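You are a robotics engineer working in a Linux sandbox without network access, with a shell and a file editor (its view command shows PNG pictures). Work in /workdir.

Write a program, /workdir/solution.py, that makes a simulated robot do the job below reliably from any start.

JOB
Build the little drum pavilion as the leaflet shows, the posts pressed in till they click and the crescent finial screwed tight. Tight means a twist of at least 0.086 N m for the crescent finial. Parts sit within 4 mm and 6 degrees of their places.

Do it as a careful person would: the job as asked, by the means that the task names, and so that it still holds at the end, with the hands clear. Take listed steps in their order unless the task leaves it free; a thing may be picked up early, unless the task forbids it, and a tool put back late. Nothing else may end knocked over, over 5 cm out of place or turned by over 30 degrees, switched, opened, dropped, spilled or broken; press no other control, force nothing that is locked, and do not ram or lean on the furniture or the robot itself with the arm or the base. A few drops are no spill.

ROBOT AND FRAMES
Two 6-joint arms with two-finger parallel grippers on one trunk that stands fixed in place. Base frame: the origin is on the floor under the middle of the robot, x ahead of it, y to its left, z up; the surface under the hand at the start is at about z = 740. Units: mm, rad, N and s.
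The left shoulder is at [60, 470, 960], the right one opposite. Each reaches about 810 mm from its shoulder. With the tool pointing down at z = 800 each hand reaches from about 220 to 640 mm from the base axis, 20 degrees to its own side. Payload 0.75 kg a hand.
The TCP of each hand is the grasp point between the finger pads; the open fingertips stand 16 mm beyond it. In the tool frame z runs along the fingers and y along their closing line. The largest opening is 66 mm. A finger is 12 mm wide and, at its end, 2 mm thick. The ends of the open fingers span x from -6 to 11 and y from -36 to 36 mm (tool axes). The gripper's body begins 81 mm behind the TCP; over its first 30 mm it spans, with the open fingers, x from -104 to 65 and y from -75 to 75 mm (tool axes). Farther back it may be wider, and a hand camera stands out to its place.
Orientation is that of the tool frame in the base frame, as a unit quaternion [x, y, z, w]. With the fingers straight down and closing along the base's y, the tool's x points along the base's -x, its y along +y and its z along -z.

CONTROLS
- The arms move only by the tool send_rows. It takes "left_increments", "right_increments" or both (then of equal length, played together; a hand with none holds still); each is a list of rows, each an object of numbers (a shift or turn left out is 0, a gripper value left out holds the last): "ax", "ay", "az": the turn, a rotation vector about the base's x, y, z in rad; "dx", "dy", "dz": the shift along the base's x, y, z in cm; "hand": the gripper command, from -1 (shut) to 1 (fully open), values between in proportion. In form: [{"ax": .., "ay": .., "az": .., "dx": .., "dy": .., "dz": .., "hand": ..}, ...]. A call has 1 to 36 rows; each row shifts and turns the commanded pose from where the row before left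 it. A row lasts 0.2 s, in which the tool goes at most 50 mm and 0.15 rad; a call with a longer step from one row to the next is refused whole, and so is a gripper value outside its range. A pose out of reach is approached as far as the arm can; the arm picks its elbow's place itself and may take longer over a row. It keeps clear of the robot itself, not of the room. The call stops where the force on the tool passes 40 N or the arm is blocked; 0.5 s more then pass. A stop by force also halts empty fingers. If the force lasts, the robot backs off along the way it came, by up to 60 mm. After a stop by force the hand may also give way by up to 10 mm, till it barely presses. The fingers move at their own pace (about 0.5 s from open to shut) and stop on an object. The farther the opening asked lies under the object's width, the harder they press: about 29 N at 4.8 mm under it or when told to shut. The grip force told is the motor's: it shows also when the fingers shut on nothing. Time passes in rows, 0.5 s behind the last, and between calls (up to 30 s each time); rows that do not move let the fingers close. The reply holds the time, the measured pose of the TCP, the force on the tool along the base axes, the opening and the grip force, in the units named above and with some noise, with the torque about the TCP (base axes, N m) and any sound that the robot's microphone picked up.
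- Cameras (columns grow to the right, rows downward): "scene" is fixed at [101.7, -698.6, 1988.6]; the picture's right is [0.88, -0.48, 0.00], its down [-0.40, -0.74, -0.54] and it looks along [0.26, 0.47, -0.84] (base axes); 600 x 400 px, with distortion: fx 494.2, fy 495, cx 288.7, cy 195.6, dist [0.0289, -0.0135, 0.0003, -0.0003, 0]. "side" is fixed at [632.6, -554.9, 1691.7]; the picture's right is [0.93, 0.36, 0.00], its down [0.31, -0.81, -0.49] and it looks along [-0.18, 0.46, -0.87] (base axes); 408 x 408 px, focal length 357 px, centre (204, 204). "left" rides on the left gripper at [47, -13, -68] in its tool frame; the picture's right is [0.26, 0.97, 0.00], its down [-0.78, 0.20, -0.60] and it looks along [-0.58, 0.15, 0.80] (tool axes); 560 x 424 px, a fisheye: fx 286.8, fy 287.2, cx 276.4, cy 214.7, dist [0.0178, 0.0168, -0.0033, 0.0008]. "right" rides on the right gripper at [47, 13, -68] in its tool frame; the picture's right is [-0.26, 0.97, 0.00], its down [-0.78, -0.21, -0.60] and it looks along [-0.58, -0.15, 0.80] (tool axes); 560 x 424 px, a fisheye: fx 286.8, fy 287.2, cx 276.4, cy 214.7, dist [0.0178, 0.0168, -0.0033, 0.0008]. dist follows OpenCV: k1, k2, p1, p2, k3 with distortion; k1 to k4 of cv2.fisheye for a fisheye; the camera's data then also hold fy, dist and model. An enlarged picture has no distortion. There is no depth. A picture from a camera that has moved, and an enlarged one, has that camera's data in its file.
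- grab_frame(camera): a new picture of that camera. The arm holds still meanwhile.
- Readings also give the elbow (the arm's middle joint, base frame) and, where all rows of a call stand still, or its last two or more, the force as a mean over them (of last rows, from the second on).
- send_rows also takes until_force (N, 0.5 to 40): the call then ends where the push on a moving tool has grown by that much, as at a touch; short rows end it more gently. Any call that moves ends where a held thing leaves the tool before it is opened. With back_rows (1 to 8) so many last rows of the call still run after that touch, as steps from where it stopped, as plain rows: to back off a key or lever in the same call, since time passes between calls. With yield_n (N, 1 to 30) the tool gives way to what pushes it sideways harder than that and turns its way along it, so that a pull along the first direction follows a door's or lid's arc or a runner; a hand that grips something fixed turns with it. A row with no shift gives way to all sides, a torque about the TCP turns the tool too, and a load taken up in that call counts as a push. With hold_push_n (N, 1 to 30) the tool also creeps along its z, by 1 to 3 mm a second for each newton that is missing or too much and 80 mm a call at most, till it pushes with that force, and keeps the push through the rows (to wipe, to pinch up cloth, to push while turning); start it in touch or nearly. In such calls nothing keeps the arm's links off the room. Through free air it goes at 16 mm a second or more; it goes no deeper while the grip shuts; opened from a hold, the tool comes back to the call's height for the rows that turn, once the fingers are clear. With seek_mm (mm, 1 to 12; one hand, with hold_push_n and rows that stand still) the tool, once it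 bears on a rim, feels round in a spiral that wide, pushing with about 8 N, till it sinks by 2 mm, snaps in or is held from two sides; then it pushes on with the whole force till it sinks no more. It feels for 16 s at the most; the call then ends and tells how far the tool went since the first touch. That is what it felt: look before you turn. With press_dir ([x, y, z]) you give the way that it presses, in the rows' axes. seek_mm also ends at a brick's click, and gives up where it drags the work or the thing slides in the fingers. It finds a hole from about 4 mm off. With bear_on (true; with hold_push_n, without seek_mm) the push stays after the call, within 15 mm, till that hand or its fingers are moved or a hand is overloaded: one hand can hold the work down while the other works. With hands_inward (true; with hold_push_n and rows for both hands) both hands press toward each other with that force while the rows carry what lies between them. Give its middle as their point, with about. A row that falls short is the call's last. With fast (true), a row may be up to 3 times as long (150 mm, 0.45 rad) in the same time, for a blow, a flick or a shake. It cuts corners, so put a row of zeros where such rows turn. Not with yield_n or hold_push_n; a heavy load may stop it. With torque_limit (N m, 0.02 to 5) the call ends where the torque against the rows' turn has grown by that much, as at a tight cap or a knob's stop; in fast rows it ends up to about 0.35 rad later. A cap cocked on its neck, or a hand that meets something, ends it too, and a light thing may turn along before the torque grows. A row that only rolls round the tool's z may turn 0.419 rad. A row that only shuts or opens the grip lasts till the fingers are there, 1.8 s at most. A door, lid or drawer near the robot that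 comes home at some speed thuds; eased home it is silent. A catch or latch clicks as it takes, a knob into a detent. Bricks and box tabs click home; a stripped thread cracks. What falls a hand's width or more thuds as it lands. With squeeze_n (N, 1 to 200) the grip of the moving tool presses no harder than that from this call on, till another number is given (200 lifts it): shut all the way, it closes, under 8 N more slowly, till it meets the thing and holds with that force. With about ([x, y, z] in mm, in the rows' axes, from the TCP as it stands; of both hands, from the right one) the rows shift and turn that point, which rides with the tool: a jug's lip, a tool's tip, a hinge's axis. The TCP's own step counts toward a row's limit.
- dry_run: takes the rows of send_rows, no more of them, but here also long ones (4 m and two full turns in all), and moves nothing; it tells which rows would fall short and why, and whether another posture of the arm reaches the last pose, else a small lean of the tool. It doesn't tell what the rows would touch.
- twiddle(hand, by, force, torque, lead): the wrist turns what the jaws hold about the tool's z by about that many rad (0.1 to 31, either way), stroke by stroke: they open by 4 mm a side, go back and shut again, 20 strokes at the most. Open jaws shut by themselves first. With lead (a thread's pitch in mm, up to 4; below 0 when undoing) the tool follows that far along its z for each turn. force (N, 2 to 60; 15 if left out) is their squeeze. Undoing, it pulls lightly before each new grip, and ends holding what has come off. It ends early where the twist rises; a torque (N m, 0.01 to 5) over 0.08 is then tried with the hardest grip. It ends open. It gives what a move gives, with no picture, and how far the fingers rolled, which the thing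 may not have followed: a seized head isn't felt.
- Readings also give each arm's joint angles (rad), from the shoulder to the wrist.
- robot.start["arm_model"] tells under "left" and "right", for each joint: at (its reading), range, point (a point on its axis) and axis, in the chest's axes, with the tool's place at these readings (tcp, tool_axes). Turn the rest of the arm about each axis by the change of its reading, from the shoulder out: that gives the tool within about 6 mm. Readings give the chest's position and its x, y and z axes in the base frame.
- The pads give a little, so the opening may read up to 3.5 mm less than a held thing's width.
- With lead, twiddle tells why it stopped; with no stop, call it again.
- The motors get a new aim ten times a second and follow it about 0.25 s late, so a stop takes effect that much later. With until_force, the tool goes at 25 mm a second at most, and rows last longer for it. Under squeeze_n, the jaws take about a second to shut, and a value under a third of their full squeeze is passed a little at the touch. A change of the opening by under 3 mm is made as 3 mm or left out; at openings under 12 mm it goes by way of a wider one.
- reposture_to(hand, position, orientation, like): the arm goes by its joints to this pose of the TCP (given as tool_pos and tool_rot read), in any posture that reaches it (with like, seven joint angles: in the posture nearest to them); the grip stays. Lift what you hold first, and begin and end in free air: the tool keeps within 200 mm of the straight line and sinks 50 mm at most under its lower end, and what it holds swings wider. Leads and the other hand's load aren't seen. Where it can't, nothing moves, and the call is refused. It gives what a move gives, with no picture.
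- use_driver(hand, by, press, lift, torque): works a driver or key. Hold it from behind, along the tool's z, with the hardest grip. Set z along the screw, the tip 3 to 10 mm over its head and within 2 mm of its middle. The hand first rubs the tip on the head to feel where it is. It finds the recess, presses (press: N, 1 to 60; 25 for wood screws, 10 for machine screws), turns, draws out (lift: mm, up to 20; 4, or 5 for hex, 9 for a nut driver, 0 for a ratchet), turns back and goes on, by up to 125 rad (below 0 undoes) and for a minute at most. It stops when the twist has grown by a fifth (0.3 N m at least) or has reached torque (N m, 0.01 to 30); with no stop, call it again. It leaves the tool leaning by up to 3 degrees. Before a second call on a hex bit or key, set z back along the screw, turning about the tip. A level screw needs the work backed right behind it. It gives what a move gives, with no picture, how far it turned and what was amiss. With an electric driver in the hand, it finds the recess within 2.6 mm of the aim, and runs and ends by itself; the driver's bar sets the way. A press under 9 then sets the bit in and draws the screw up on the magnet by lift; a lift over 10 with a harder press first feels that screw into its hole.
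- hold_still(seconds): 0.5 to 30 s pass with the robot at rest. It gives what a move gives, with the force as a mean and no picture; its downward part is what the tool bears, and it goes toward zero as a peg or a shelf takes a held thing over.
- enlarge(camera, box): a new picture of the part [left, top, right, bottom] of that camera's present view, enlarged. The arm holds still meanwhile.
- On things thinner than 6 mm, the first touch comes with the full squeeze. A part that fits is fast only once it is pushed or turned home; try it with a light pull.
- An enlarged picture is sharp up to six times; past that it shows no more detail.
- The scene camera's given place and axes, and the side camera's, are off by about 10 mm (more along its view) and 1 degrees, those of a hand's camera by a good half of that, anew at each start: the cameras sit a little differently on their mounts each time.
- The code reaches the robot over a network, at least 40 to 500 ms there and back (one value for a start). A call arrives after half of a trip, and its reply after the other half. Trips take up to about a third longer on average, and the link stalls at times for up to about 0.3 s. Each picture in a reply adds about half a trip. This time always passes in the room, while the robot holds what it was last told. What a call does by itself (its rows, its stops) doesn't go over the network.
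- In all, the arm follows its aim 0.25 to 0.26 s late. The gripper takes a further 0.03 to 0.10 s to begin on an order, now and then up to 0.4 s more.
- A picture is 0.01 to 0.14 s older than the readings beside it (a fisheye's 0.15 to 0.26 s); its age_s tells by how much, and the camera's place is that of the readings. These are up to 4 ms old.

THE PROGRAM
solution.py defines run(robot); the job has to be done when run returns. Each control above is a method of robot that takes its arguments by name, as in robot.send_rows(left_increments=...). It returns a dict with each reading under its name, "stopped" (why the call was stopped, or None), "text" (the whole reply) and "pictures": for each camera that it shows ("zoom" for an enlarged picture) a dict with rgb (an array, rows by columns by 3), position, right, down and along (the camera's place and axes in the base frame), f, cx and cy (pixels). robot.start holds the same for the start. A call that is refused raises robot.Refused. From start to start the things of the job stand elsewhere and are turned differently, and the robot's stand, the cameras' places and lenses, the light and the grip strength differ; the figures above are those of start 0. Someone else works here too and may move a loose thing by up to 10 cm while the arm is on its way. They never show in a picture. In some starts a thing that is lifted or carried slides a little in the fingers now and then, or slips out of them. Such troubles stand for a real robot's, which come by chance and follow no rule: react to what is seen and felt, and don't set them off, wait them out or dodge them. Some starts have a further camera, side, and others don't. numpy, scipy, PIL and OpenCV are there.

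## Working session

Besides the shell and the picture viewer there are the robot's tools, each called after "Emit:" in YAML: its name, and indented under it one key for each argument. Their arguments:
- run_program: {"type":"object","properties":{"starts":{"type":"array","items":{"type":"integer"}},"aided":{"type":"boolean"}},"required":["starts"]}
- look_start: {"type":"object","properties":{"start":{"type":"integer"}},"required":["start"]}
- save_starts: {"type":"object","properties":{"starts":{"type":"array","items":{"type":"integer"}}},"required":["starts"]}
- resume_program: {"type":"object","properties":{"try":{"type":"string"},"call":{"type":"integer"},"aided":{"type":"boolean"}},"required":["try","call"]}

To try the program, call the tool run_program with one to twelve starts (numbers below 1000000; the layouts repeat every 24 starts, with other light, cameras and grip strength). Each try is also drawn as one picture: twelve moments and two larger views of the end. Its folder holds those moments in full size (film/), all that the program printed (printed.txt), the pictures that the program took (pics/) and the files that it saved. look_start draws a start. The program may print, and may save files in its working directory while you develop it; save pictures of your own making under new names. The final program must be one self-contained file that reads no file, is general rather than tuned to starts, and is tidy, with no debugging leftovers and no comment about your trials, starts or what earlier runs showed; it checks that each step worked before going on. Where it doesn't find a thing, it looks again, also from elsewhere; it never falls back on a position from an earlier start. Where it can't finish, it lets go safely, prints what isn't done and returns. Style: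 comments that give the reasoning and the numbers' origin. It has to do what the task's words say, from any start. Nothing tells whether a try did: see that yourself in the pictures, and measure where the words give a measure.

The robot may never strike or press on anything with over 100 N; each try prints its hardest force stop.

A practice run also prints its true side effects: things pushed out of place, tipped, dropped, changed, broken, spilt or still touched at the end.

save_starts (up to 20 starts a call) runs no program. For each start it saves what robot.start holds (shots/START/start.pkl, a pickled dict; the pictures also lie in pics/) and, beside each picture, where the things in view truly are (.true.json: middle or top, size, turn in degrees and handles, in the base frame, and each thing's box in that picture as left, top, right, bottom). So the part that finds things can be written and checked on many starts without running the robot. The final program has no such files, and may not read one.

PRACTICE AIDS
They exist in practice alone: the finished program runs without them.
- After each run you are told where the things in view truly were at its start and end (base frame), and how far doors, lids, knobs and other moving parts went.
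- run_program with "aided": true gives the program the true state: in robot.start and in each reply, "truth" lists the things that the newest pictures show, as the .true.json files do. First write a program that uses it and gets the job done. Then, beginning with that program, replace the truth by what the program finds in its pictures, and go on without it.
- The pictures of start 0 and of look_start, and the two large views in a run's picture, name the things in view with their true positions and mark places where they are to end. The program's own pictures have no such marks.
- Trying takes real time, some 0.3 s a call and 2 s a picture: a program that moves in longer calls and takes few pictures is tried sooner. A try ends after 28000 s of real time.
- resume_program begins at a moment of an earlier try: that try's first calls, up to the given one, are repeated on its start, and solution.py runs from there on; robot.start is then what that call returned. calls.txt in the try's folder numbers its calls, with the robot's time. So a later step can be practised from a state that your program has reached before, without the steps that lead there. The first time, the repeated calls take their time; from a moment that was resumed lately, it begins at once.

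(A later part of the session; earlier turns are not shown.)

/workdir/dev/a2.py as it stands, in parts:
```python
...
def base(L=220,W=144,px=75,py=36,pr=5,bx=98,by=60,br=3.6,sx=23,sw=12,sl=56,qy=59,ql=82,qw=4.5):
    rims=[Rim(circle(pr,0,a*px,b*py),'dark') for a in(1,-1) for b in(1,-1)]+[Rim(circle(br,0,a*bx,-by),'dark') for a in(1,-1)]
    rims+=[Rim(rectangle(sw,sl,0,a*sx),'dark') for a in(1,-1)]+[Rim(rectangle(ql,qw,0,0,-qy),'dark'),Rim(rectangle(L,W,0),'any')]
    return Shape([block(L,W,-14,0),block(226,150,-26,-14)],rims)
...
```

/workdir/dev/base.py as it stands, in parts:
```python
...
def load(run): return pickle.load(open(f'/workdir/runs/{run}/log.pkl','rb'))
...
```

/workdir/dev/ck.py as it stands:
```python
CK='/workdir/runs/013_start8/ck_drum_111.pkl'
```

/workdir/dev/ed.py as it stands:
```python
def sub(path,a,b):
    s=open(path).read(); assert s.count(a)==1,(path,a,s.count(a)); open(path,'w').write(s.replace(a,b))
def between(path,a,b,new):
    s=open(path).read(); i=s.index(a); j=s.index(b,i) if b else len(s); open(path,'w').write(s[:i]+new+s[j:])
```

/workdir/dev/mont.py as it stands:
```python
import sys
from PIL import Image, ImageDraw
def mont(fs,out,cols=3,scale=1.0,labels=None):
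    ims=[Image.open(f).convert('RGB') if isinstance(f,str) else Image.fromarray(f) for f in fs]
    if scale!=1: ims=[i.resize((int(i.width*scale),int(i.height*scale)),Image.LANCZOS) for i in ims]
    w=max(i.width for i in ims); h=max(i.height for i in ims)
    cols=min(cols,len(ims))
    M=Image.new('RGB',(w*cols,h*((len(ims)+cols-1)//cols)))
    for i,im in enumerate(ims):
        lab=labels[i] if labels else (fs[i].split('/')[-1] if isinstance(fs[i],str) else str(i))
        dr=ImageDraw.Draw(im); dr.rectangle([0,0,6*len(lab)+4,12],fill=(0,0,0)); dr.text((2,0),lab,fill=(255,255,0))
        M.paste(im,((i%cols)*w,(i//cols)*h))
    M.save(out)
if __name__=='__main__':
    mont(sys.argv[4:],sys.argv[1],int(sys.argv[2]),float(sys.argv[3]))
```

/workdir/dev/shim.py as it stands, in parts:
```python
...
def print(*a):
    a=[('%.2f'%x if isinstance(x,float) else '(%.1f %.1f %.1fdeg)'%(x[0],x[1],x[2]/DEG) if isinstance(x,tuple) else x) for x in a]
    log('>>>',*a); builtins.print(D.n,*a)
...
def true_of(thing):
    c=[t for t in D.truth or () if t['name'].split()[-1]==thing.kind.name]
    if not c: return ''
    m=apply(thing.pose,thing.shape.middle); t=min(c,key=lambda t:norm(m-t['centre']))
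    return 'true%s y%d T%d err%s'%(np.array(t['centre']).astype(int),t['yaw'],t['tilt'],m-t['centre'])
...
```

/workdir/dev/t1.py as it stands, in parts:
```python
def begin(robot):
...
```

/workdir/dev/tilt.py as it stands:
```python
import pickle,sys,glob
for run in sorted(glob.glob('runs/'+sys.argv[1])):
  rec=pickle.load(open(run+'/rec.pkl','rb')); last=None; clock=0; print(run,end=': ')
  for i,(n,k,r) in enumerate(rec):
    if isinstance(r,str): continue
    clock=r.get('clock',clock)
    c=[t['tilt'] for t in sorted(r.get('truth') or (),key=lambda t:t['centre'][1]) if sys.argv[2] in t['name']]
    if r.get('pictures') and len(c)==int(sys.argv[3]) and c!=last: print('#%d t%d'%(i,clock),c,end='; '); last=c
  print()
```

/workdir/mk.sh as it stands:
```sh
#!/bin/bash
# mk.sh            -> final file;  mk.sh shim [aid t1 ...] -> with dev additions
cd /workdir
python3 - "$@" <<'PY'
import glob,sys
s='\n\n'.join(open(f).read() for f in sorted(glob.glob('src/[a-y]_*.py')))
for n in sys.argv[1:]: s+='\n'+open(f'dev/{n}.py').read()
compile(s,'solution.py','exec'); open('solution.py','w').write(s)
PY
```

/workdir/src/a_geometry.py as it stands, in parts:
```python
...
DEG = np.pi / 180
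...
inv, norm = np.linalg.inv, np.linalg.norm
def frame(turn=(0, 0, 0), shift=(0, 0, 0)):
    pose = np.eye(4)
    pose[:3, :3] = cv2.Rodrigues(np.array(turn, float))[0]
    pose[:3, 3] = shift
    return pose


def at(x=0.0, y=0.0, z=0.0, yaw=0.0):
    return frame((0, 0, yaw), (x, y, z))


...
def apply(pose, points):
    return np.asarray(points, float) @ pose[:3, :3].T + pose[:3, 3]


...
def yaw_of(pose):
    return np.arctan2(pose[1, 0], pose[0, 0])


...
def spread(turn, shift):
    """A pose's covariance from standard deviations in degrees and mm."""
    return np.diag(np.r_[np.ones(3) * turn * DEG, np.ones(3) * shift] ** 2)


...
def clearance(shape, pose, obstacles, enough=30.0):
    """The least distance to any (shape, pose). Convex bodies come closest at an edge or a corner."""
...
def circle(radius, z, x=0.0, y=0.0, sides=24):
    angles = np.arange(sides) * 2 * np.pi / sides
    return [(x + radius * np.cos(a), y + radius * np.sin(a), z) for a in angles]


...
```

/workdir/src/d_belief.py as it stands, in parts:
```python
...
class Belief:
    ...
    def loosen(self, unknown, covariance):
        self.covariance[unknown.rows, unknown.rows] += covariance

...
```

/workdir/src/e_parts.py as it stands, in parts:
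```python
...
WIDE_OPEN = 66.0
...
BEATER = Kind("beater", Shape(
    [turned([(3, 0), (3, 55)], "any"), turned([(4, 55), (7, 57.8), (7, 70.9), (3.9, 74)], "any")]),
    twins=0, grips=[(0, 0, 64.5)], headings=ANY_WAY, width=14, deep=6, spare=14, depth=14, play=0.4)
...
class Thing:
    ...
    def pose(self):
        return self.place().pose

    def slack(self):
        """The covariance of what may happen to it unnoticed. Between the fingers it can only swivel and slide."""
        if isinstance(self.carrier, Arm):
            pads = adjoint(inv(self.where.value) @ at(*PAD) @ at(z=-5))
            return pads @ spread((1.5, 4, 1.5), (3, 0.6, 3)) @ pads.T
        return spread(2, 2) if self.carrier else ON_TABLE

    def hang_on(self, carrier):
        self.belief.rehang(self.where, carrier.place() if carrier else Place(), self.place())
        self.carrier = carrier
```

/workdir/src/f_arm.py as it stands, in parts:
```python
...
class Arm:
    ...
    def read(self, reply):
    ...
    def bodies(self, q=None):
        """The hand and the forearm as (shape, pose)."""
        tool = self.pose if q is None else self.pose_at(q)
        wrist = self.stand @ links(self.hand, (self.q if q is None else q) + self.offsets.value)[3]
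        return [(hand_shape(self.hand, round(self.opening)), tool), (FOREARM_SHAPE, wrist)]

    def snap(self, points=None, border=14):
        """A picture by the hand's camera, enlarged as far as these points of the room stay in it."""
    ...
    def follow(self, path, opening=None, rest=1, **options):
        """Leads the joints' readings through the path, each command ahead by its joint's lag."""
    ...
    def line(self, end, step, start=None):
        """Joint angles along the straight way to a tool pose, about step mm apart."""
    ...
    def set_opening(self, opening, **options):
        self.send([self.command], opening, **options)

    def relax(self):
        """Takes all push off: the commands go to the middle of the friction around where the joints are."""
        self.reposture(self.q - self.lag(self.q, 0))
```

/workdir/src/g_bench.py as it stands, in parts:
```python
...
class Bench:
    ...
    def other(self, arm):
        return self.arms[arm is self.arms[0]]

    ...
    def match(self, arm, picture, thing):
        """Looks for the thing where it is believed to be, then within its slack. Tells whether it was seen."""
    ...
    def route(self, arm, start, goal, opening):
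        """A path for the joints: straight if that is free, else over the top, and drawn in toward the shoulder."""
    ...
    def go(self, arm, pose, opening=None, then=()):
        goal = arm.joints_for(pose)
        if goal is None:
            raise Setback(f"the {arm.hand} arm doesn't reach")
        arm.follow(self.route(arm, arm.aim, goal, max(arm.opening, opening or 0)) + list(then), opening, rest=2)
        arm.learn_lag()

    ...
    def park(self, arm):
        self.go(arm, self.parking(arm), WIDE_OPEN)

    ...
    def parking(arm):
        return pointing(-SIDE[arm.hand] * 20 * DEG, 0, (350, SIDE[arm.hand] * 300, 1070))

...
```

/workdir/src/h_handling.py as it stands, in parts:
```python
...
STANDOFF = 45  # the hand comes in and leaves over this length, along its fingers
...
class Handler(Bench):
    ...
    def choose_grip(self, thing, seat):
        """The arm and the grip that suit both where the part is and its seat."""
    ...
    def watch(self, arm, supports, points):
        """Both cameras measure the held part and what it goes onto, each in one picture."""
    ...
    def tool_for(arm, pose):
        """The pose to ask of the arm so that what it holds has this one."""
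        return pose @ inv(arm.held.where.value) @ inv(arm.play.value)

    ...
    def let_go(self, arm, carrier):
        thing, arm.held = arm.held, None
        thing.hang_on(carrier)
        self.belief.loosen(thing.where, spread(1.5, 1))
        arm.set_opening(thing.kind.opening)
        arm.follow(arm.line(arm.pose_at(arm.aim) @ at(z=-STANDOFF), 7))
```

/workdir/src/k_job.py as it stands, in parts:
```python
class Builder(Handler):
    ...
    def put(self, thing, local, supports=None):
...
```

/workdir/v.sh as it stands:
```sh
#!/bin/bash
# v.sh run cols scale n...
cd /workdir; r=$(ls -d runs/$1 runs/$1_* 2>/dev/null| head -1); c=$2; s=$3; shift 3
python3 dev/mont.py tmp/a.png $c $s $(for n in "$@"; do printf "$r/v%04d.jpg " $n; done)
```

```bash
cd /workdir; python3 dev/tilt.py '015_start8' beater 2; awk '/^#33[0-9]/{p=1} /^#348/{p=0} p' runs/015_start8/out.txt | grep -v "^    err\|base ok\|post ok" | head -32| cut -c1-140;  ./v.sh 015_start8 4 0.6 343 347 371 387
```

```text
runs/015_start8: #0 t184 [0, 0]; #44 t268 [1, 0]; #54 t280 [2, 0]; #58 t286 [4, 0]; #76 t320 [4, 1]; #80 t325 [4, 2]; #84 t331 [4, 5]; #136 t436 [4, 6]; #164 t497 [5, 7]; #195 t571 [5, 8]; #200 t577 [5, 9]; #231 t638 [5, 11]; 
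#330 t621 r line_up/put 5 p [396.4  -4.2 913.2] F [2.1 2.0 2.4] M [-0.13, 0.16, 0.02] o 14.8 32.4  
  v331 r base NO 0.00/0/0.0 0.00/0/0.0 d [-0.0 -0.0  0.0 -0.0  0.0  0.0] true[358  -3 753] y-91 T0 err[-0.5 -0.1 -0.0]
  v331 r post NO 0.00/0/0.0 0.00/0/0.0 d [ 0.0 -0.0  0.0 -0.0  0.0  0.0] true[392 -79 821] y-151 T0 err[-0.2  0.6  0.1]
  v331 r post NO 0.00/0/0.0 0.00/0/0.0 d [-0.0  0.0 -0.0  0.0 -0.0 -0.0] true[320 -78 821] y180 T0 err[-0.5  1.2  0.3]
  v331 r post NO 0.00/0/0.0 0.00/0/0.0 d [-0.0  0.0  0.0  0.0 -0.0  0.0] true[395  71 821] y-134 T0 err[-1.8  2.8 -2.3]
  v331 r beam ok 0.97/200/4.1 0.99/204/1.7 d [ 0.5 -0.6  0.1 -0.6 -0.5  4.8] true[395  -5 904] y89 T0 err[ 0.2 -1.3 -0.7]
  v332 l post NO 0.00/0/0.0 0.00/0/0.0 d [ 0.0  0.0 -0.0  0.0  0.0  0.0] true[323  72 821] y-137 T0 err[-5.8  6.8  0.0]
  v332 l beam ok 0.92/207/2.8 d [-0.5  0.7 -0.2  2.4  1.8 -3.1] true[395  -5 904] y89 T0 err[-0.3  1.2 -3.0]
      miss 9.2 0.4 [ 0.1  0.3 -1.9 -7.3 -2.3  0.4]
#333 t624 r line_up/put 5 p [393.0   2.3 911.9] F [-5.6 -7.3 -0.9] M [0.09, 0.0, -0.05] o 14.8 33.2  
  v334 r base NO 0.00/0/0.0 0.00/0/0.0 d [ 0.0  0.0 -0.0 -0.0  0.0  0.0] true[358  -3 753] y-91 T0 err[-1.6  5.8 -0.0]
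  v334 r post NO 0.00/0/0.0 0.00/0/0.0 d [-0.0  0.0 -0.0  0.0  0.0  0.0] true[392 -79 821] y-151 T0 err[-0.1  5.1  0.1]
  v334 r post NO 0.00/0/0.0 0.00/0/0.0 d [-0.0  0.0 -0.0  0.0 -0.0 -0.0] true[320 -78 821] y180 T0 err[0.6 6.2 0.0]
  v334 r post NO 0.00/0/0.0 0.00/0/0.0 d [-0.0 -0.0 -0.0  0.0  0.0  0.0] true[395  71 821] y-134 T0 err[-2.1  5.4 -1.1]
  v334 r beam ok 0.95/190/0.5 d [ 0.1 -0.1  0.0 -0.2  0.0  0.0] true[392   1 903] y91 T1 err[-1.8  1.7 -2.0]
  v335 l post NO 0.21/10/1.3 0.26/14/1.5 d [0.0 0.0 0.0 0.0 0.0 0.0] true[323  72 821] y-137 T0 err[-2.9  2.6  0.1]
  v335 l beam ok 1.00/209/1.3 d [-0.2  0.0  0.1 -1.4 -0.9 -0.0] true[392   1 903] y91 T1 err[-0.9  0.3 -1.9]
      miss 2.9 0.4 [ 0.1 -0.1  0.7  1.8  1.2  0.4]
#336 t628 r line_up/put 4 p [394.6   0.9 911.2] F [ 8.7 10.0 -0.7] M [-0.12, 0.11, -0.02] o 14.8 32.7  
  v337 r base NO 0.00/0/0.0 0.00/0/0.0 d [-0.0  0.0 -0.0  0.0  0.0  0.0] true[358  -3 753] y-91 T0 err[-1.6  2.5 -0.0]
  v337 r post NO 0.00/0/0.0 0.00/0/0.0 d [-0.0  0.0 -0.0 -0.0 -0.0  0.0] true[392 -79 821] y-151 T0 err[-0.8  2.1  0.0]
  v337 r post NO 0.00/0/0.0 0.00/0/0.0 d [-0.0  0.0 -0.0  0.0 -0.0 -0.0] true[320 -78 821] y180 T0 err[-0.2  2.9 -0.1]
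  v337 r beam ok 0.94/187/0.3 d [ 0.1 -0.0  0.0 -0.1  0.0 -0.0] true[393  -1 902] y90 T0 err[-1.1  1.3 -1.6]
  v338 l post NO 0.23/10/0.7 0.22/11/0.6 d [-0.0  0.0  0.0  0.0 -0.0 -0.0] true[323  72 821] y-137 T0 err[-3.0  2.7  0.0]
  v338 l beam ok 0.97/206/2.2 d [-0.0  0.0 -0.1 -0.7 -0.9  0.2] true[393  -1 903] y90 T0 err[ 0.1  0.8 -2.1]
      miss 1.1 0.3 [-0.0  0.1  0.4  0.5 -0.3  0.3]
#339 t631 r lower/put 7 p [394.1   1.1 904.2] F [ 2.6  3.3 10.6] M [-0.33, 0.15, 0.06] o 14.8 33.0  
      miss 1.3 9.0 [-0.2 -0.2 -0.1  1.2  0.1  9.0]
#340 t635 r lower/put 14 p [394.6   1.2 904.3] F [ 3.4  4.4 -1.3] M [0.15, -0.04, -0.01] o 14.8 33.1  
      miss 1.5 9.1 [-0.4 -0.2  0.2  1.3 -0.4  9.1]
#341 t639 r lower/put 14 p [394.2   1.2 904.2] F [7.3 9.8 0.8] M [0.01, 0.15, 0.02] o 14.8 32.6  
      miss 1.4 9.0 [-0.6 -0.3  0.1  1.4 -0.1  9.0]
```

View /workdir/tmp/a.png

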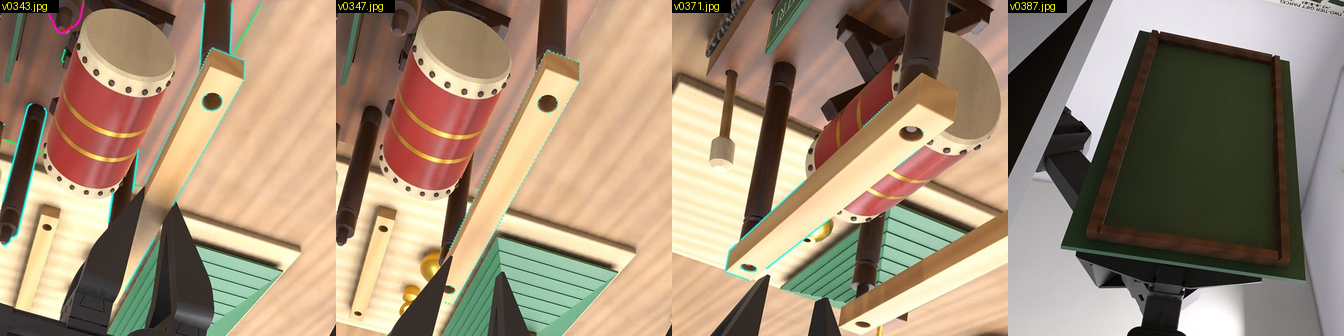

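```bash
cd /workdir && cat > dev/t3.py <<'E'
def trial(robot):
    b=begin(robot); of=lambda k:[t for t in b.things if t.kind is k]; base=b.base
    t=of(BEATER)[0]; local=at(98,-60,-14); b.put(t,local)
    points = apply(base.pose@local, circle(12, 16, sides=6) + [(0, 0, 34)])
    out=[]
    for mode in 'ABCDABCD':
        off=inv(base.pose@local)@t.pose; head=apply(off,(0,0,64.5))
        arm,grip=b.choose_grip(t,base.pose@local)
        tool=base.pose@local@at(*head[:2],0,yaw_of(off))@grip
        arm.relax(); b.go(arm,tool@at(z=-STANDOFF),BEATER.opening); arm.follow(arm.line(tool,8)); arm.set_opening(0)
        t.hang_on(arm); arm.held=t; b.belief.loosen(t.where,t.slack()*2)
        seat=lambda:base.pose@local@at(yaw=yaw_of(off))
        def to(shift,tilt,z): arm.follow(arm.line(b.tool_for(arm,base.pose@local@frame(np.array((-.707,.707,0))*tilt*DEG,(shift*.707,shift*.707,z))@at(yaw=yaw_of(off))),2.5))
        b.watch(arm,[base],points); to(0,0,4); b.watch(arm,[base],points)
        if mode=='A': to(0,0,-.5)
        if mode=='B': to(3.5,0,3); to(3.5,0,-2)
        if mode=='C': to(3,-2,3); to(3,-2,-3); to(2.5,1,-3)
        if mode=='D': to(0,0,-3)
        b.watch(arm,[base],points)
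        rel=lambda:(lambda o:'foot%s lean%s'%(o[:3,3],o[:2,2]/DEG))(inv(base.pose@local)@t.pose)
        s=rel(); b.let_go(arm,base); b.belief.loosen(t.where,spread((4,4,0),.3))
        for eye in (arm,b.other(arm)):
            p=eye.snap(np.vstack([points,apply(t.pose,t.shape.corners)])); b.match(eye,p,base); b.match(eye,p,t)
        print(mode,s,'->',rel(),true_of(t).split('T')[1][:2])
E
echo "CK=None" > dev/ck.py; ./mk.sh shim aid ck t1 t3
```

```text
(no output)
```

Emit:
run_program:
  starts: [8,2,4]
  aided: true

```text
start 8: the program ran to its end; ended at 95 s after 57 calls; force stops 0; side effects: none; picture: runs/016_start8/film.png
truly, at the start (base frame, mm): drum stand base middle [390.0, -5.0, 753.0], turned -18.0 degrees; drum cradle middle [465.0, 387.0, 783.0], turned -89.0 degrees; drum cradle middle [466.0, 327.0, 783.0], turned -89.0 degrees; little drum middle [316.0, 403.0, 774.0], turned 23.0 degrees; front plaque middle [351.0, 239.0, 768.0], turned -89.0 degrees; drum beater middle [468.0, 262.0, 785.0], turned -89.0 degrees; drum beater middle [469.0, 212.0, 785.0], turned -89.0 degrees; roof beam middle [303.0, -277.0, 754.0], turned -89.0 degrees; roof beam middle [355.0, -276.0, 754.0], turned -89.0 degrees; little roof middle [518.0, -273.0, 794.0], turned -89.0 degrees; little dome middle [418.0, -236.0, 761.0], turned 6.0 degrees; dark post middle [562.0, 394.0, 819.0], turned -89.0 degrees; dark post middle [564.0, 339.0, 819.0], turned -89.0 degrees; dark post middle [565.0, 284.0, 819.0], turned -89.0 degrees; dark post middle [566.0, 229.0, 819.0], turned -89.0 degrees; crescent finial middle [404.0, -297.0, 765.0], turned 45.0 degrees
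truly, at the end (base frame, mm): drum stand base middle [356.0, -3.0, 753.0], turned -91.0 degrees; drum cradle middle [465.0, 387.0, 783.0], turned -89.0 degrees; drum cradle middle [466.0, 327.0, 783.0], turned -89.0 degrees; little drum middle [316.0, 403.0, 774.0], turned 23.0 degrees; front plaque middle [351.0, 239.0, 768.0], turned -89.0 degrees; drum beater middle [468.0, 262.0, 785.0], turned -89.0 degrees; drum beater middle [295.0, -100.0, 789.0], turned -137.0 degrees; roof beam middle [303.0, -277.0, 754.0], turned -89.0 degrees; roof beam middle [355.0, -276.0, 754.0], turned -89.0 degrees; little roof middle [518.0, -273.0, 794.0], turned -89.0 degrees; little dome middle [418.0, -236.0, 761.0], turned 6.0 degrees; dark post middle [562.0, 394.0, 819.0], turned -89.0 degrees; dark post middle [564.0, 339.0, 819.0], turned -89.0 degrees; dark post middle [565.0, 284.0, 819.0], turned -89.0 degrees; dark post middle [566.0, 229.0, 819.0], turned -89.0 degrees; crescent finial middle [404.0, -297.0, 765.0], turned 45.0 degrees
28 base [ -0.0  -0.0 -91.1 355.6  -2.7 766.0]
50 beater lowered True (1.2 0.3 1.4deg)
54 beater left (1.1 0.2 0.2deg)
57 raceback (most recent call last): | File "solution.py", line 1288, in run | File "solution.py", line 1378, in trial | File "solution.py", line 975, in go | File "solution.py", line 831, in follow | File "solution.py", line 812, in send | <run_path>.Setback: the right arm was stopped: out of reach |

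start 2: the program ran to its end; ended at 92 s after 57 calls; force stops 0; side effects: none; picture: runs/016_start2/film.png
truly, at the start (base frame, mm): drum stand base middle [443.0, 46.0, 753.0], turned -11.0 degrees; drum cradle middle [485.0, 380.0, 783.0], turned -94.0 degrees; drum cradle middle [481.0, 320.0, 783.0], turned -94.0 degrees; little drum middle [371.0, 362.0, 774.0], turned -94.0 degrees; front plaque middle [359.0, 243.0, 768.0], turned -94.0 degrees; drum beater middle [477.0, 255.0, 785.0], turned -94.0 degrees; drum beater middle [474.0, 205.0, 785.0], turned -94.0 degrees; roof beam middle [353.0, -217.0, 754.0], turned -107.0 degrees; roof beam middle [399.0, -249.0, 754.0], turned -94.0 degrees; little roof middle [562.0, -260.0, 794.0], turned -94.0 degrees; little dome middle [455.0, -202.0, 761.0], turned -94.0 degrees; dark post middle [583.0, 379.0, 819.0], turned -94.0 degrees; dark post middle [579.0, 324.0, 819.0], turned -94.0 degrees; dark post middle [576.0, 269.0, 819.0], turned -94.0 degrees; dark post middle [572.0, 214.0, 819.0], turned -94.0 degrees; crescent finial middle [448.0, -302.0, 765.0], turned 86.0 degrees
truly, at the end (base frame, mm): drum stand base middle [366.0, 62.0, 753.0], turned -88.0 degrees; drum cradle middle [487.0, 384.0, 783.0], turned -94.0 degrees; drum cradle middle [483.0, 324.0, 783.0], turned -94.0 degrees; little drum middle [373.0, 367.0, 775.0], turned -94.0 degrees; front plaque middle [360.0, 248.0, 768.0], turned -94.0 degrees; drum beater middle [478.0, 260.0, 785.0], turned -94.0 degrees; drum beater middle [312.0, -40.0, 789.0], turned -133.0 degrees; roof beam middle [353.0, -217.0, 754.0], turned -107.0 degrees; roof beam middle [399.0, -249.0, 754.0], turned -94.0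 degrees; little roof middle [562.0, -260.0, 794.0], turned -94.0 degrees; little dome middle [455.0, -202.0, 761.0], turned -94.0 degrees; dark post middle [584.0, 382.0, 819.0], turned -94.0 degrees; dark post middle [581.0, 327.0, 819.0], turned -94.0 degrees; dark post middle [577.0, 273.0, 819.0], turned -94.0 degrees; dark post middle [573.0, 218.0, 819.0], turned -94.0 degrees; crescent finial middle [448.0, -302.0, 765.0], turned 86.0 degrees
28 base [  0.0   0.0 -88.2 365.8  62.1 766.0]
50 beater lowered True (0.8 0.3 1.4deg)
54 beater left (0.8 0.4 3.3deg)

start 4: the program ran to its end; ended at 138 s after 75 calls; force stops 0; side effects: none; picture: runs/016_start4/film.png
truly, at the start (base frame, mm): drum stand base middle [444.0, 25.0, 753.0], turned 24.0 degrees; drum cradle middle [467.0, 382.0, 783.0], turned -87.0 degrees; drum cradle middle [470.0, 322.0, 783.0], turned -87.0 degrees; little drum middle [401.0, 391.0, 775.0], turned 96.0 degrees; front plaque middle [357.0, 231.0, 768.0], turned -87.0 degrees; drum beater middle [474.0, 257.0, 785.0], turned -87.0 degrees; drum beater middle [476.0, 207.0, 785.0], turned -87.0 degrees; roof beam middle [297.0, -328.0, 754.0], turned -94.0 degrees; roof beam middle [352.0, -277.0, 754.0], turned -93.0 degrees; little roof middle [509.0, -360.0, 794.0], turned 86.0 degrees; little dome middle [410.0, -185.0, 761.0], turned -129.0 degrees; dark post middle [564.0, 392.0, 819.0], turned -87.0 degrees; dark post middle [567.0, 337.0, 819.0], turned -87.0 degrees; dark post middle [570.0, 282.0, 819.0], turned -87.0 degrees; dark post middle [573.0, 227.0, 819.0], turned -87.0 degrees; crescent finial middle [411.0, -344.0, 765.0], turned -140.0 degrees
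truly, at the end (base frame, mm): drum stand base middle [360.0, 41.0, 753.0], turned -88.0 degrees; drum cradle middle [467.0, 382.0, 783.0], turned -87.0 degrees; drum cradle middle [470.0, 322.0, 783.0], turned -87.0 degrees; little drum middle [401.0, 391.0, 775.0], turned 96.0 degrees; front plaque middle [357.0, 231.0, 768.0], turned -87.0 degrees; drum beater middle [474.0, 257.0, 785.0], turned -87.0 degrees; drum beater middle [305.0, -62.0, 789.0], turned -118.0 degrees; roof beam middle [297.0, -328.0, 754.0], turned -94.0 degrees; roof beam middle [352.0, -277.0, 754.0], turned -93.0 degrees; little roof middle [509.0, -360.0, 794.0], turned 86.0 degrees; little dome middle [410.0, -185.0, 761.0], turned -129.0 degrees; dark post middle [564.0, 392.0, 819.0], turned -87.0 degrees; dark post middle [567.0, 337.0, 819.0], turned -87.0 degrees; dark post middle [570.0, 282.0, 819.0], turned -87.0 degrees; dark post middle [573.0, 227.0, 819.0], turned -87.0 degrees; crescent finial middle [411.0, -344.0, 765.0], turned -140.0 degrees
28 base [ -0.0   0.0 -28.0 447.9  28.8 766.0]
42 base [ -0.0  -0.0 -88.3 360.4  41.2 766.0]
68 beater lowered True (0.4 0.5 1.5deg)
72 beater left (1.2 0.8 5.1deg)
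75 raceback (most recent call last): | File "solution.py", line 1288, in run | File "solution.py", line 1378, in trial | File "solution.py", line 975, in go | File "solution.py", line 831, in follow | File "solution.py", line 812, in send | <run_path>.Setback: the right arm was stopped: out of reach |
```

```bash
cd /workdir && for r in runs/016_*; do grep -A1 "r go/stand_by" $r/out.txt | cut -c1-60,100-200; grep -h "out of reach," $r/out.txt | cut -c1-330; done; python3 - <<'E'
import pickle,numpy as np
for s,i in((8,56),(2,56)):
    rec=pickle.load(open(f'runs/016_start{s}/rec.pkl','rb')); p=np.array(rec[i-1][1]['position']); k=rec[i][1]['right_increments']
    print(p.round(),(p+np.cumsum([[10*x['dx'],10*x['dy'],10*x['dz']] for x in k],0))[:8].astype(int).tolist()); print([l for l in rec[i][2]['text'].split('\n') if 'right' in l][4:])
E
```

```text
#40 t57 r go/stand_by 20 p [ 391.6 -237.7  913.8] F [-0.9  0 0.0  
    err [ 0.5 -1.5  2.3 -0.9 -3.4  0.5] tip [-0.1 -0.1 -0.2]++-- q [ 0.30  0.34  1.77  0.71  1.29 -2.09]
#56 t91 r go/trial 25 p [ 268.5 -118.9  874.6] F [-6.4 -9.4  1.6] M [1.06, -0.53, -0.14] o 28.1 0.1  ['right hand out of reach, approached as far as the arm can: row 20 (row 20: the arm would meet the other arm; short by 13.0 mm and 0.0 rad)']
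#55 t97 r go/stand_by 21 p [ 376.1 -240.6  832.5] F [1.4 0.0 
    err [ 2.3 -0.9 -3.4 -3.2  0.7  6.5] tip [0.4 0.6 0.6] la- q [ 0.25  0.55  1.85  0.86  1.24 -2.31]
#74 t137 r go/trial 21 p [ 366.7 -138.9  915.4] F [  3.0 -12.2  -4.5] M [0.6, 0.44, 0.21] o 28.1 0.0  ['right hand out of reach, approached as far as the arm can: row 15 (row 15: the arm would meet the other arm; short by 4.0 mm and 0.017 rad)']
#40 t61 r go/stand_by 25 p [ 350.8 -270.6  850.8] F [ 4.5  10.0  
    err [-1.9 -0.5  1.0 -2.3  1.1 -0.6] tip [-0.3 -0.9 -0.1]+++- q [ 0.19  0.43  2.00  0.84  1.24 -2.40]
#56 t94 r go/trial 24 p [ 262.2 -159.8  947.1] F [-1.9 -3.6 -0.2] M [-0.12, 0.11, -0.03] o 27.6 0.0  ['right hand out of reach, approached as far as the arm can: row 19 (row 19: the arm would meet the other arm; short by 30.0 mm and 0.0 rad)']
[ 354. -270.  857.] [[351, -270, 861], [346, -271, 871], [335, -273, 891], [316, -276, 919], [294, -281, 944], [278, -281, 956], [278, -275, 952], [275, -270, 948]]
['right_opening: 27.6', 'right_gripper_force: 0.0', 'right_joint angles: [1.009, 0.003, 0.0, 1.963, -0.037, 1.011, -0.052]', 'right_elbow: [91.9, -419.1, 1260.0]', 'right hand out of reach, approached as far as the arm can: row 19 (row 19: the arm would meet the other arm; short by 30.0 mm and 0.0 rad)', "right joints allow a turn about the tool's z of: [2.967, 0.0]"]
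[ 394. -237.  922.] [[392, -238, 923], [381, -241, 924], [359, -247, 925], [326, -258, 925], [292, -268, 923], [259, -278, 918], [246, -279, 910], [247, -274, 901]]
['right_opening: 28.1', 'right_gripper_force: 0.1', 'right_joint angles: [1.031, 0.227, 0.0, 1.937, 0.01, 0.806, -0.024]', 'right_elbow: [124.0, -362.2, 1239.0]', 'right hand out of reach, approached as far as the arm can: row 20 (row 20: the arm would meet the other arm; short by 13.0 mm and 0.0 rad)', "right joints allow a turn about the tool's z of: [2.967, -2.967]"]
```

```bash
cd /workdir && python3 - <<'E'
exec(open('dev/ed.py').read())
g='src/g_bench.py'
sub(g,'''        arm.follow(self.route(''','''        other = self.other(arm)
        if min(clearance(*body, other.bodies(), 70) for body in arm.bodies(goal)) < 60:
            self.park(other)
        arm.follow(self.route(''')
sub(g,'self.go(arm, self.parking(arm), WIDE_OPEN)','self.go(arm, self.parking(arm), None if arm.held else WIDE_OPEN)')
sub('dev/t3.py','arm,grip=b.choose_grip(t,base.pose@local)','A=b.arms; b.arms=A[:1]; arm,grip=b.choose_grip(t,base.pose@local); b.arms=A')
E
./mk.sh shim aid ck t1 t3
```

```text
(no output)
```

Emit:
run_program:
  starts: [8,2]
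  aided: true

```text
start 8: the program ran to its end; ended at 297 s after 199 calls; force stops 0; side effects: none; picture: runs/017_start8/film.png
truly, at the start (base frame, mm): drum stand base middle [390.0, -5.0, 753.0], turned -18.0 degrees; drum cradle middle [465.0, 387.0, 783.0], turned -89.0 degrees; drum cradle middle [466.0, 327.0, 783.0], turned -89.0 degrees; little drum middle [316.0, 403.0, 774.0], turned 23.0 degrees; front plaque middle [351.0, 239.0, 768.0], turned -89.0 degrees; drum beater middle [468.0, 262.0, 785.0], turned -89.0 degrees; drum beater middle [469.0, 212.0, 785.0], turned -89.0 degrees; roof beam middle [303.0, -277.0, 754.0], turned -89.0 degrees; roof beam middle [355.0, -276.0, 754.0], turned -89.0 degrees; little roof middle [518.0, -273.0, 794.0], turned -89.0 degrees; little dome middle [418.0, -236.0, 761.0], turned 6.0 degrees; dark post middle [562.0, 394.0, 819.0], turned -89.0 degrees; dark post middle [564.0, 339.0, 819.0], turned -89.0 degrees; dark post middle [565.0, 284.0, 819.0], turned -89.0 degrees; dark post middle [566.0, 229.0, 819.0], turned -89.0 degrees; crescent finial middle [404.0, -297.0, 765.0], turned 45.0 degrees
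truly, at the end (base frame, mm): drum stand base middle [353.0, -2.0, 753.0], turned -91.0 degrees; drum cradle middle [465.0, 387.0, 783.0], turned -89.0 degrees; drum cradle middle [466.0, 327.0, 783.0], turned -89.0 degrees; little drum middle [316.0, 403.0, 774.0], turned 23.0 degrees; front plaque middle [351.0, 239.0, 768.0], turned -89.0 degrees; drum beater middle [468.0, 262.0, 785.0], turned -89.0 degrees; drum beater middle [289.0, -103.0, 789.0], turned -138.0 degrees; roof beam middle [303.0, -277.0, 754.0], turned -89.0 degrees; roof beam middle [355.0, -276.0, 754.0], turned -89.0 degrees; little roof middle [518.0, -273.0, 794.0], turned -89.0 degrees; little dome middle [418.0, -236.0, 761.0], turned 6.0 degrees; dark post middle [562.0, 394.0, 819.0], turned -89.0 degrees; dark post middle [564.0, 339.0, 819.0], turned -89.0 degrees; dark post middle [565.0, 284.0, 819.0], turned -89.0 degrees; dark post middle [566.0, 229.0, 819.0], turned -89.0 degrees; crescent finial middle [404.0, -297.0, 765.0], turned 45.0 degrees
17 the base isn't where it was
36 base [  0.0  -0.0 -90.8 352.5  -2.1 766.0]
61 beater lowered True (1.7 0.5 1.8deg)
65 beater left (1.6 0.8 7.5deg)
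81 A foot[-0.6 -0.8  0.2] lean[ 0.3 -0.5] -> foot[-0.1  0.1  0.4] lean[ 0.5 -3.3] 3 
98 B foot[3.3 1.8 0.3] lean[0.1 0.2] -> foot[3.4 1.5 0.3] lean[-0.0  0.2] 3 
116 C foot[2.0 1.4 0.3] lean[1.1 1.1] -> foot[1.1 0.7 0.4] lean[2.0 1.7] 3 
132 D foot[1.6 0.5 0.2] lean[-0.4 -0.1] -> foot[1.5 1.3 0.5] lean[-3.7 -7.8] 8 
148 A foot[1.3 0.9 0.2] lean[0.1 0.5] -> foot[0.6 0.6 0.3] lean[1.8 1.0] 2 
165 B foot[2.0 1.4 0.3] lean[0.7 0.4] -> foot[1.2 0.9 0.4] lean[1.7 0.2] 2 
183 C foot[2.5 1.4 0.3] lean[0.5 0.8] -> foot[2.0 1.0 0.3] lean[0.9 1.2] 3 
199 D foot[ 0.3 -0.4  0.2] lean[-0.1 -0.6] -> foot[-0.2  0.3  0.4] lean[ 7.0 -3.9] 8

start 2: the program ran to its end; ended at 259 s after 186 calls; force stops 0; side effects: none; picture: runs/017_start2/film.png
truly, at the start (base frame, mm): drum stand base middle [443.0, 46.0, 753.0], turned -11.0 degrees; drum cradle middle [485.0, 380.0, 783.0], turned -94.0 degrees; drum cradle middle [481.0, 320.0, 783.0], turned -94.0 degrees; little drum middle [371.0, 362.0, 774.0], turned -94.0 degrees; front plaque middle [359.0, 243.0, 768.0], turned -94.0 degrees; drum beater middle [477.0, 255.0, 785.0], turned -94.0 degrees; drum beater middle [474.0, 205.0, 785.0], turned -94.0 degrees; roof beam middle [353.0, -217.0, 754.0], turned -107.0 degrees; roof beam middle [399.0, -249.0, 754.0], turned -94.0 degrees; little roof middle [562.0, -260.0, 794.0], turned -94.0 degrees; little dome middle [455.0, -202.0, 761.0], turned -94.0 degrees; dark post middle [583.0, 379.0, 819.0], turned -94.0 degrees; dark post middle [579.0, 324.0, 819.0], turned -94.0 degrees; dark post middle [576.0, 269.0, 819.0], turned -94.0 degrees; dark post middle [572.0, 214.0, 819.0], turned -94.0 degrees; crescent finial middle [448.0, -302.0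, 765.0], turned 86.0 degrees
truly, at the end (base frame, mm): drum stand base middle [369.0, 63.0, 753.0], turned -89.0 degrees; drum cradle middle [487.0, 385.0, 783.0], turned -94.0 degrees; drum cradle middle [483.0, 325.0, 783.0], turned -94.0 degrees; little drum middle [373.0, 367.0, 775.0], turned -94.0 degrees; front plaque middle [360.0, 248.0, 768.0], turned -94.0 degrees; drum beater middle [479.0, 260.0, 785.0], turned -94.0 degrees; drum beater middle [311.0, -37.0, 789.0], turned -134.0 degrees; roof beam middle [353.0, -217.0, 754.0], turned -107.0 degrees; roof beam middle [399.0, -249.0, 754.0], turned -94.0 degrees; little roof middle [562.0, -260.0, 794.0], turned -94.0 degrees; little dome middle [455.0, -202.0, 761.0], turned -94.0 degrees; dark post middle [585.0, 383.0, 819.0], turned -94.0 degrees; dark post middle [581.0, 328.0, 819.0], turned -94.0 degrees; dark post middle [577.0, 273.0, 819.0], turned -94.0 degrees; dark post middle [573.0, 218.0, 819.0], turned -94.0 degrees; crescent finial middle [448.0, -302.0, 765.0], turned 86.0 degrees
28 base [  0.0   0.0 -88.7 368.2  63.5 766.0]
48 beater lowered True (1.2 0.3 1.7deg)
52 beater left (0.7 0.5 0.3deg)
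68 A foot[-0.0  0.9  0.2] lean[-0.1 -0.3] -> foot[-0.0  0.9  0.2] lean[-0.3 -0.1] 0 
85 B foot[1.8 1.7 0.2] lean[0.6 0.4] -> foot[0.6 0.6 0.3] lean[1.8 1.9] 3 
103 C foot[1.6 1.3 0.2] lean[1.0 1.2] -> foot[0.7 0.6 0.3] lean[1.9 1.9] 3 
119 D foot[0.9 0.0 0.1] lean[ 0.3 -0.1] -> foot[ 0.3 -0.1  0.3] lean[3.4 0.9] 4 
135 A foot[ 0.4 -0.2  0.2] lean[ 0.1 -0.3] -> foot[-0.0 -0.3  0.3] lean[-3.0  0.7] 3 
152 B foot[1.9 1.5 0.2] lean[0.8 0.1] -> foot[0.7 0.8 0.4] lean[2.0 0.2] 2 
170 C foot[2.0 1.6 0.3] lean[0.7 1.2] -> foot[0.8 0.6 0.3] lean[1.5 2.1] 3 
186 D foot[0.7 0.2 0.2] lean[ 0.1 -0.4] -> foot[0.5 0.2 0.3] lean[-0.1 -0.2] 0
```

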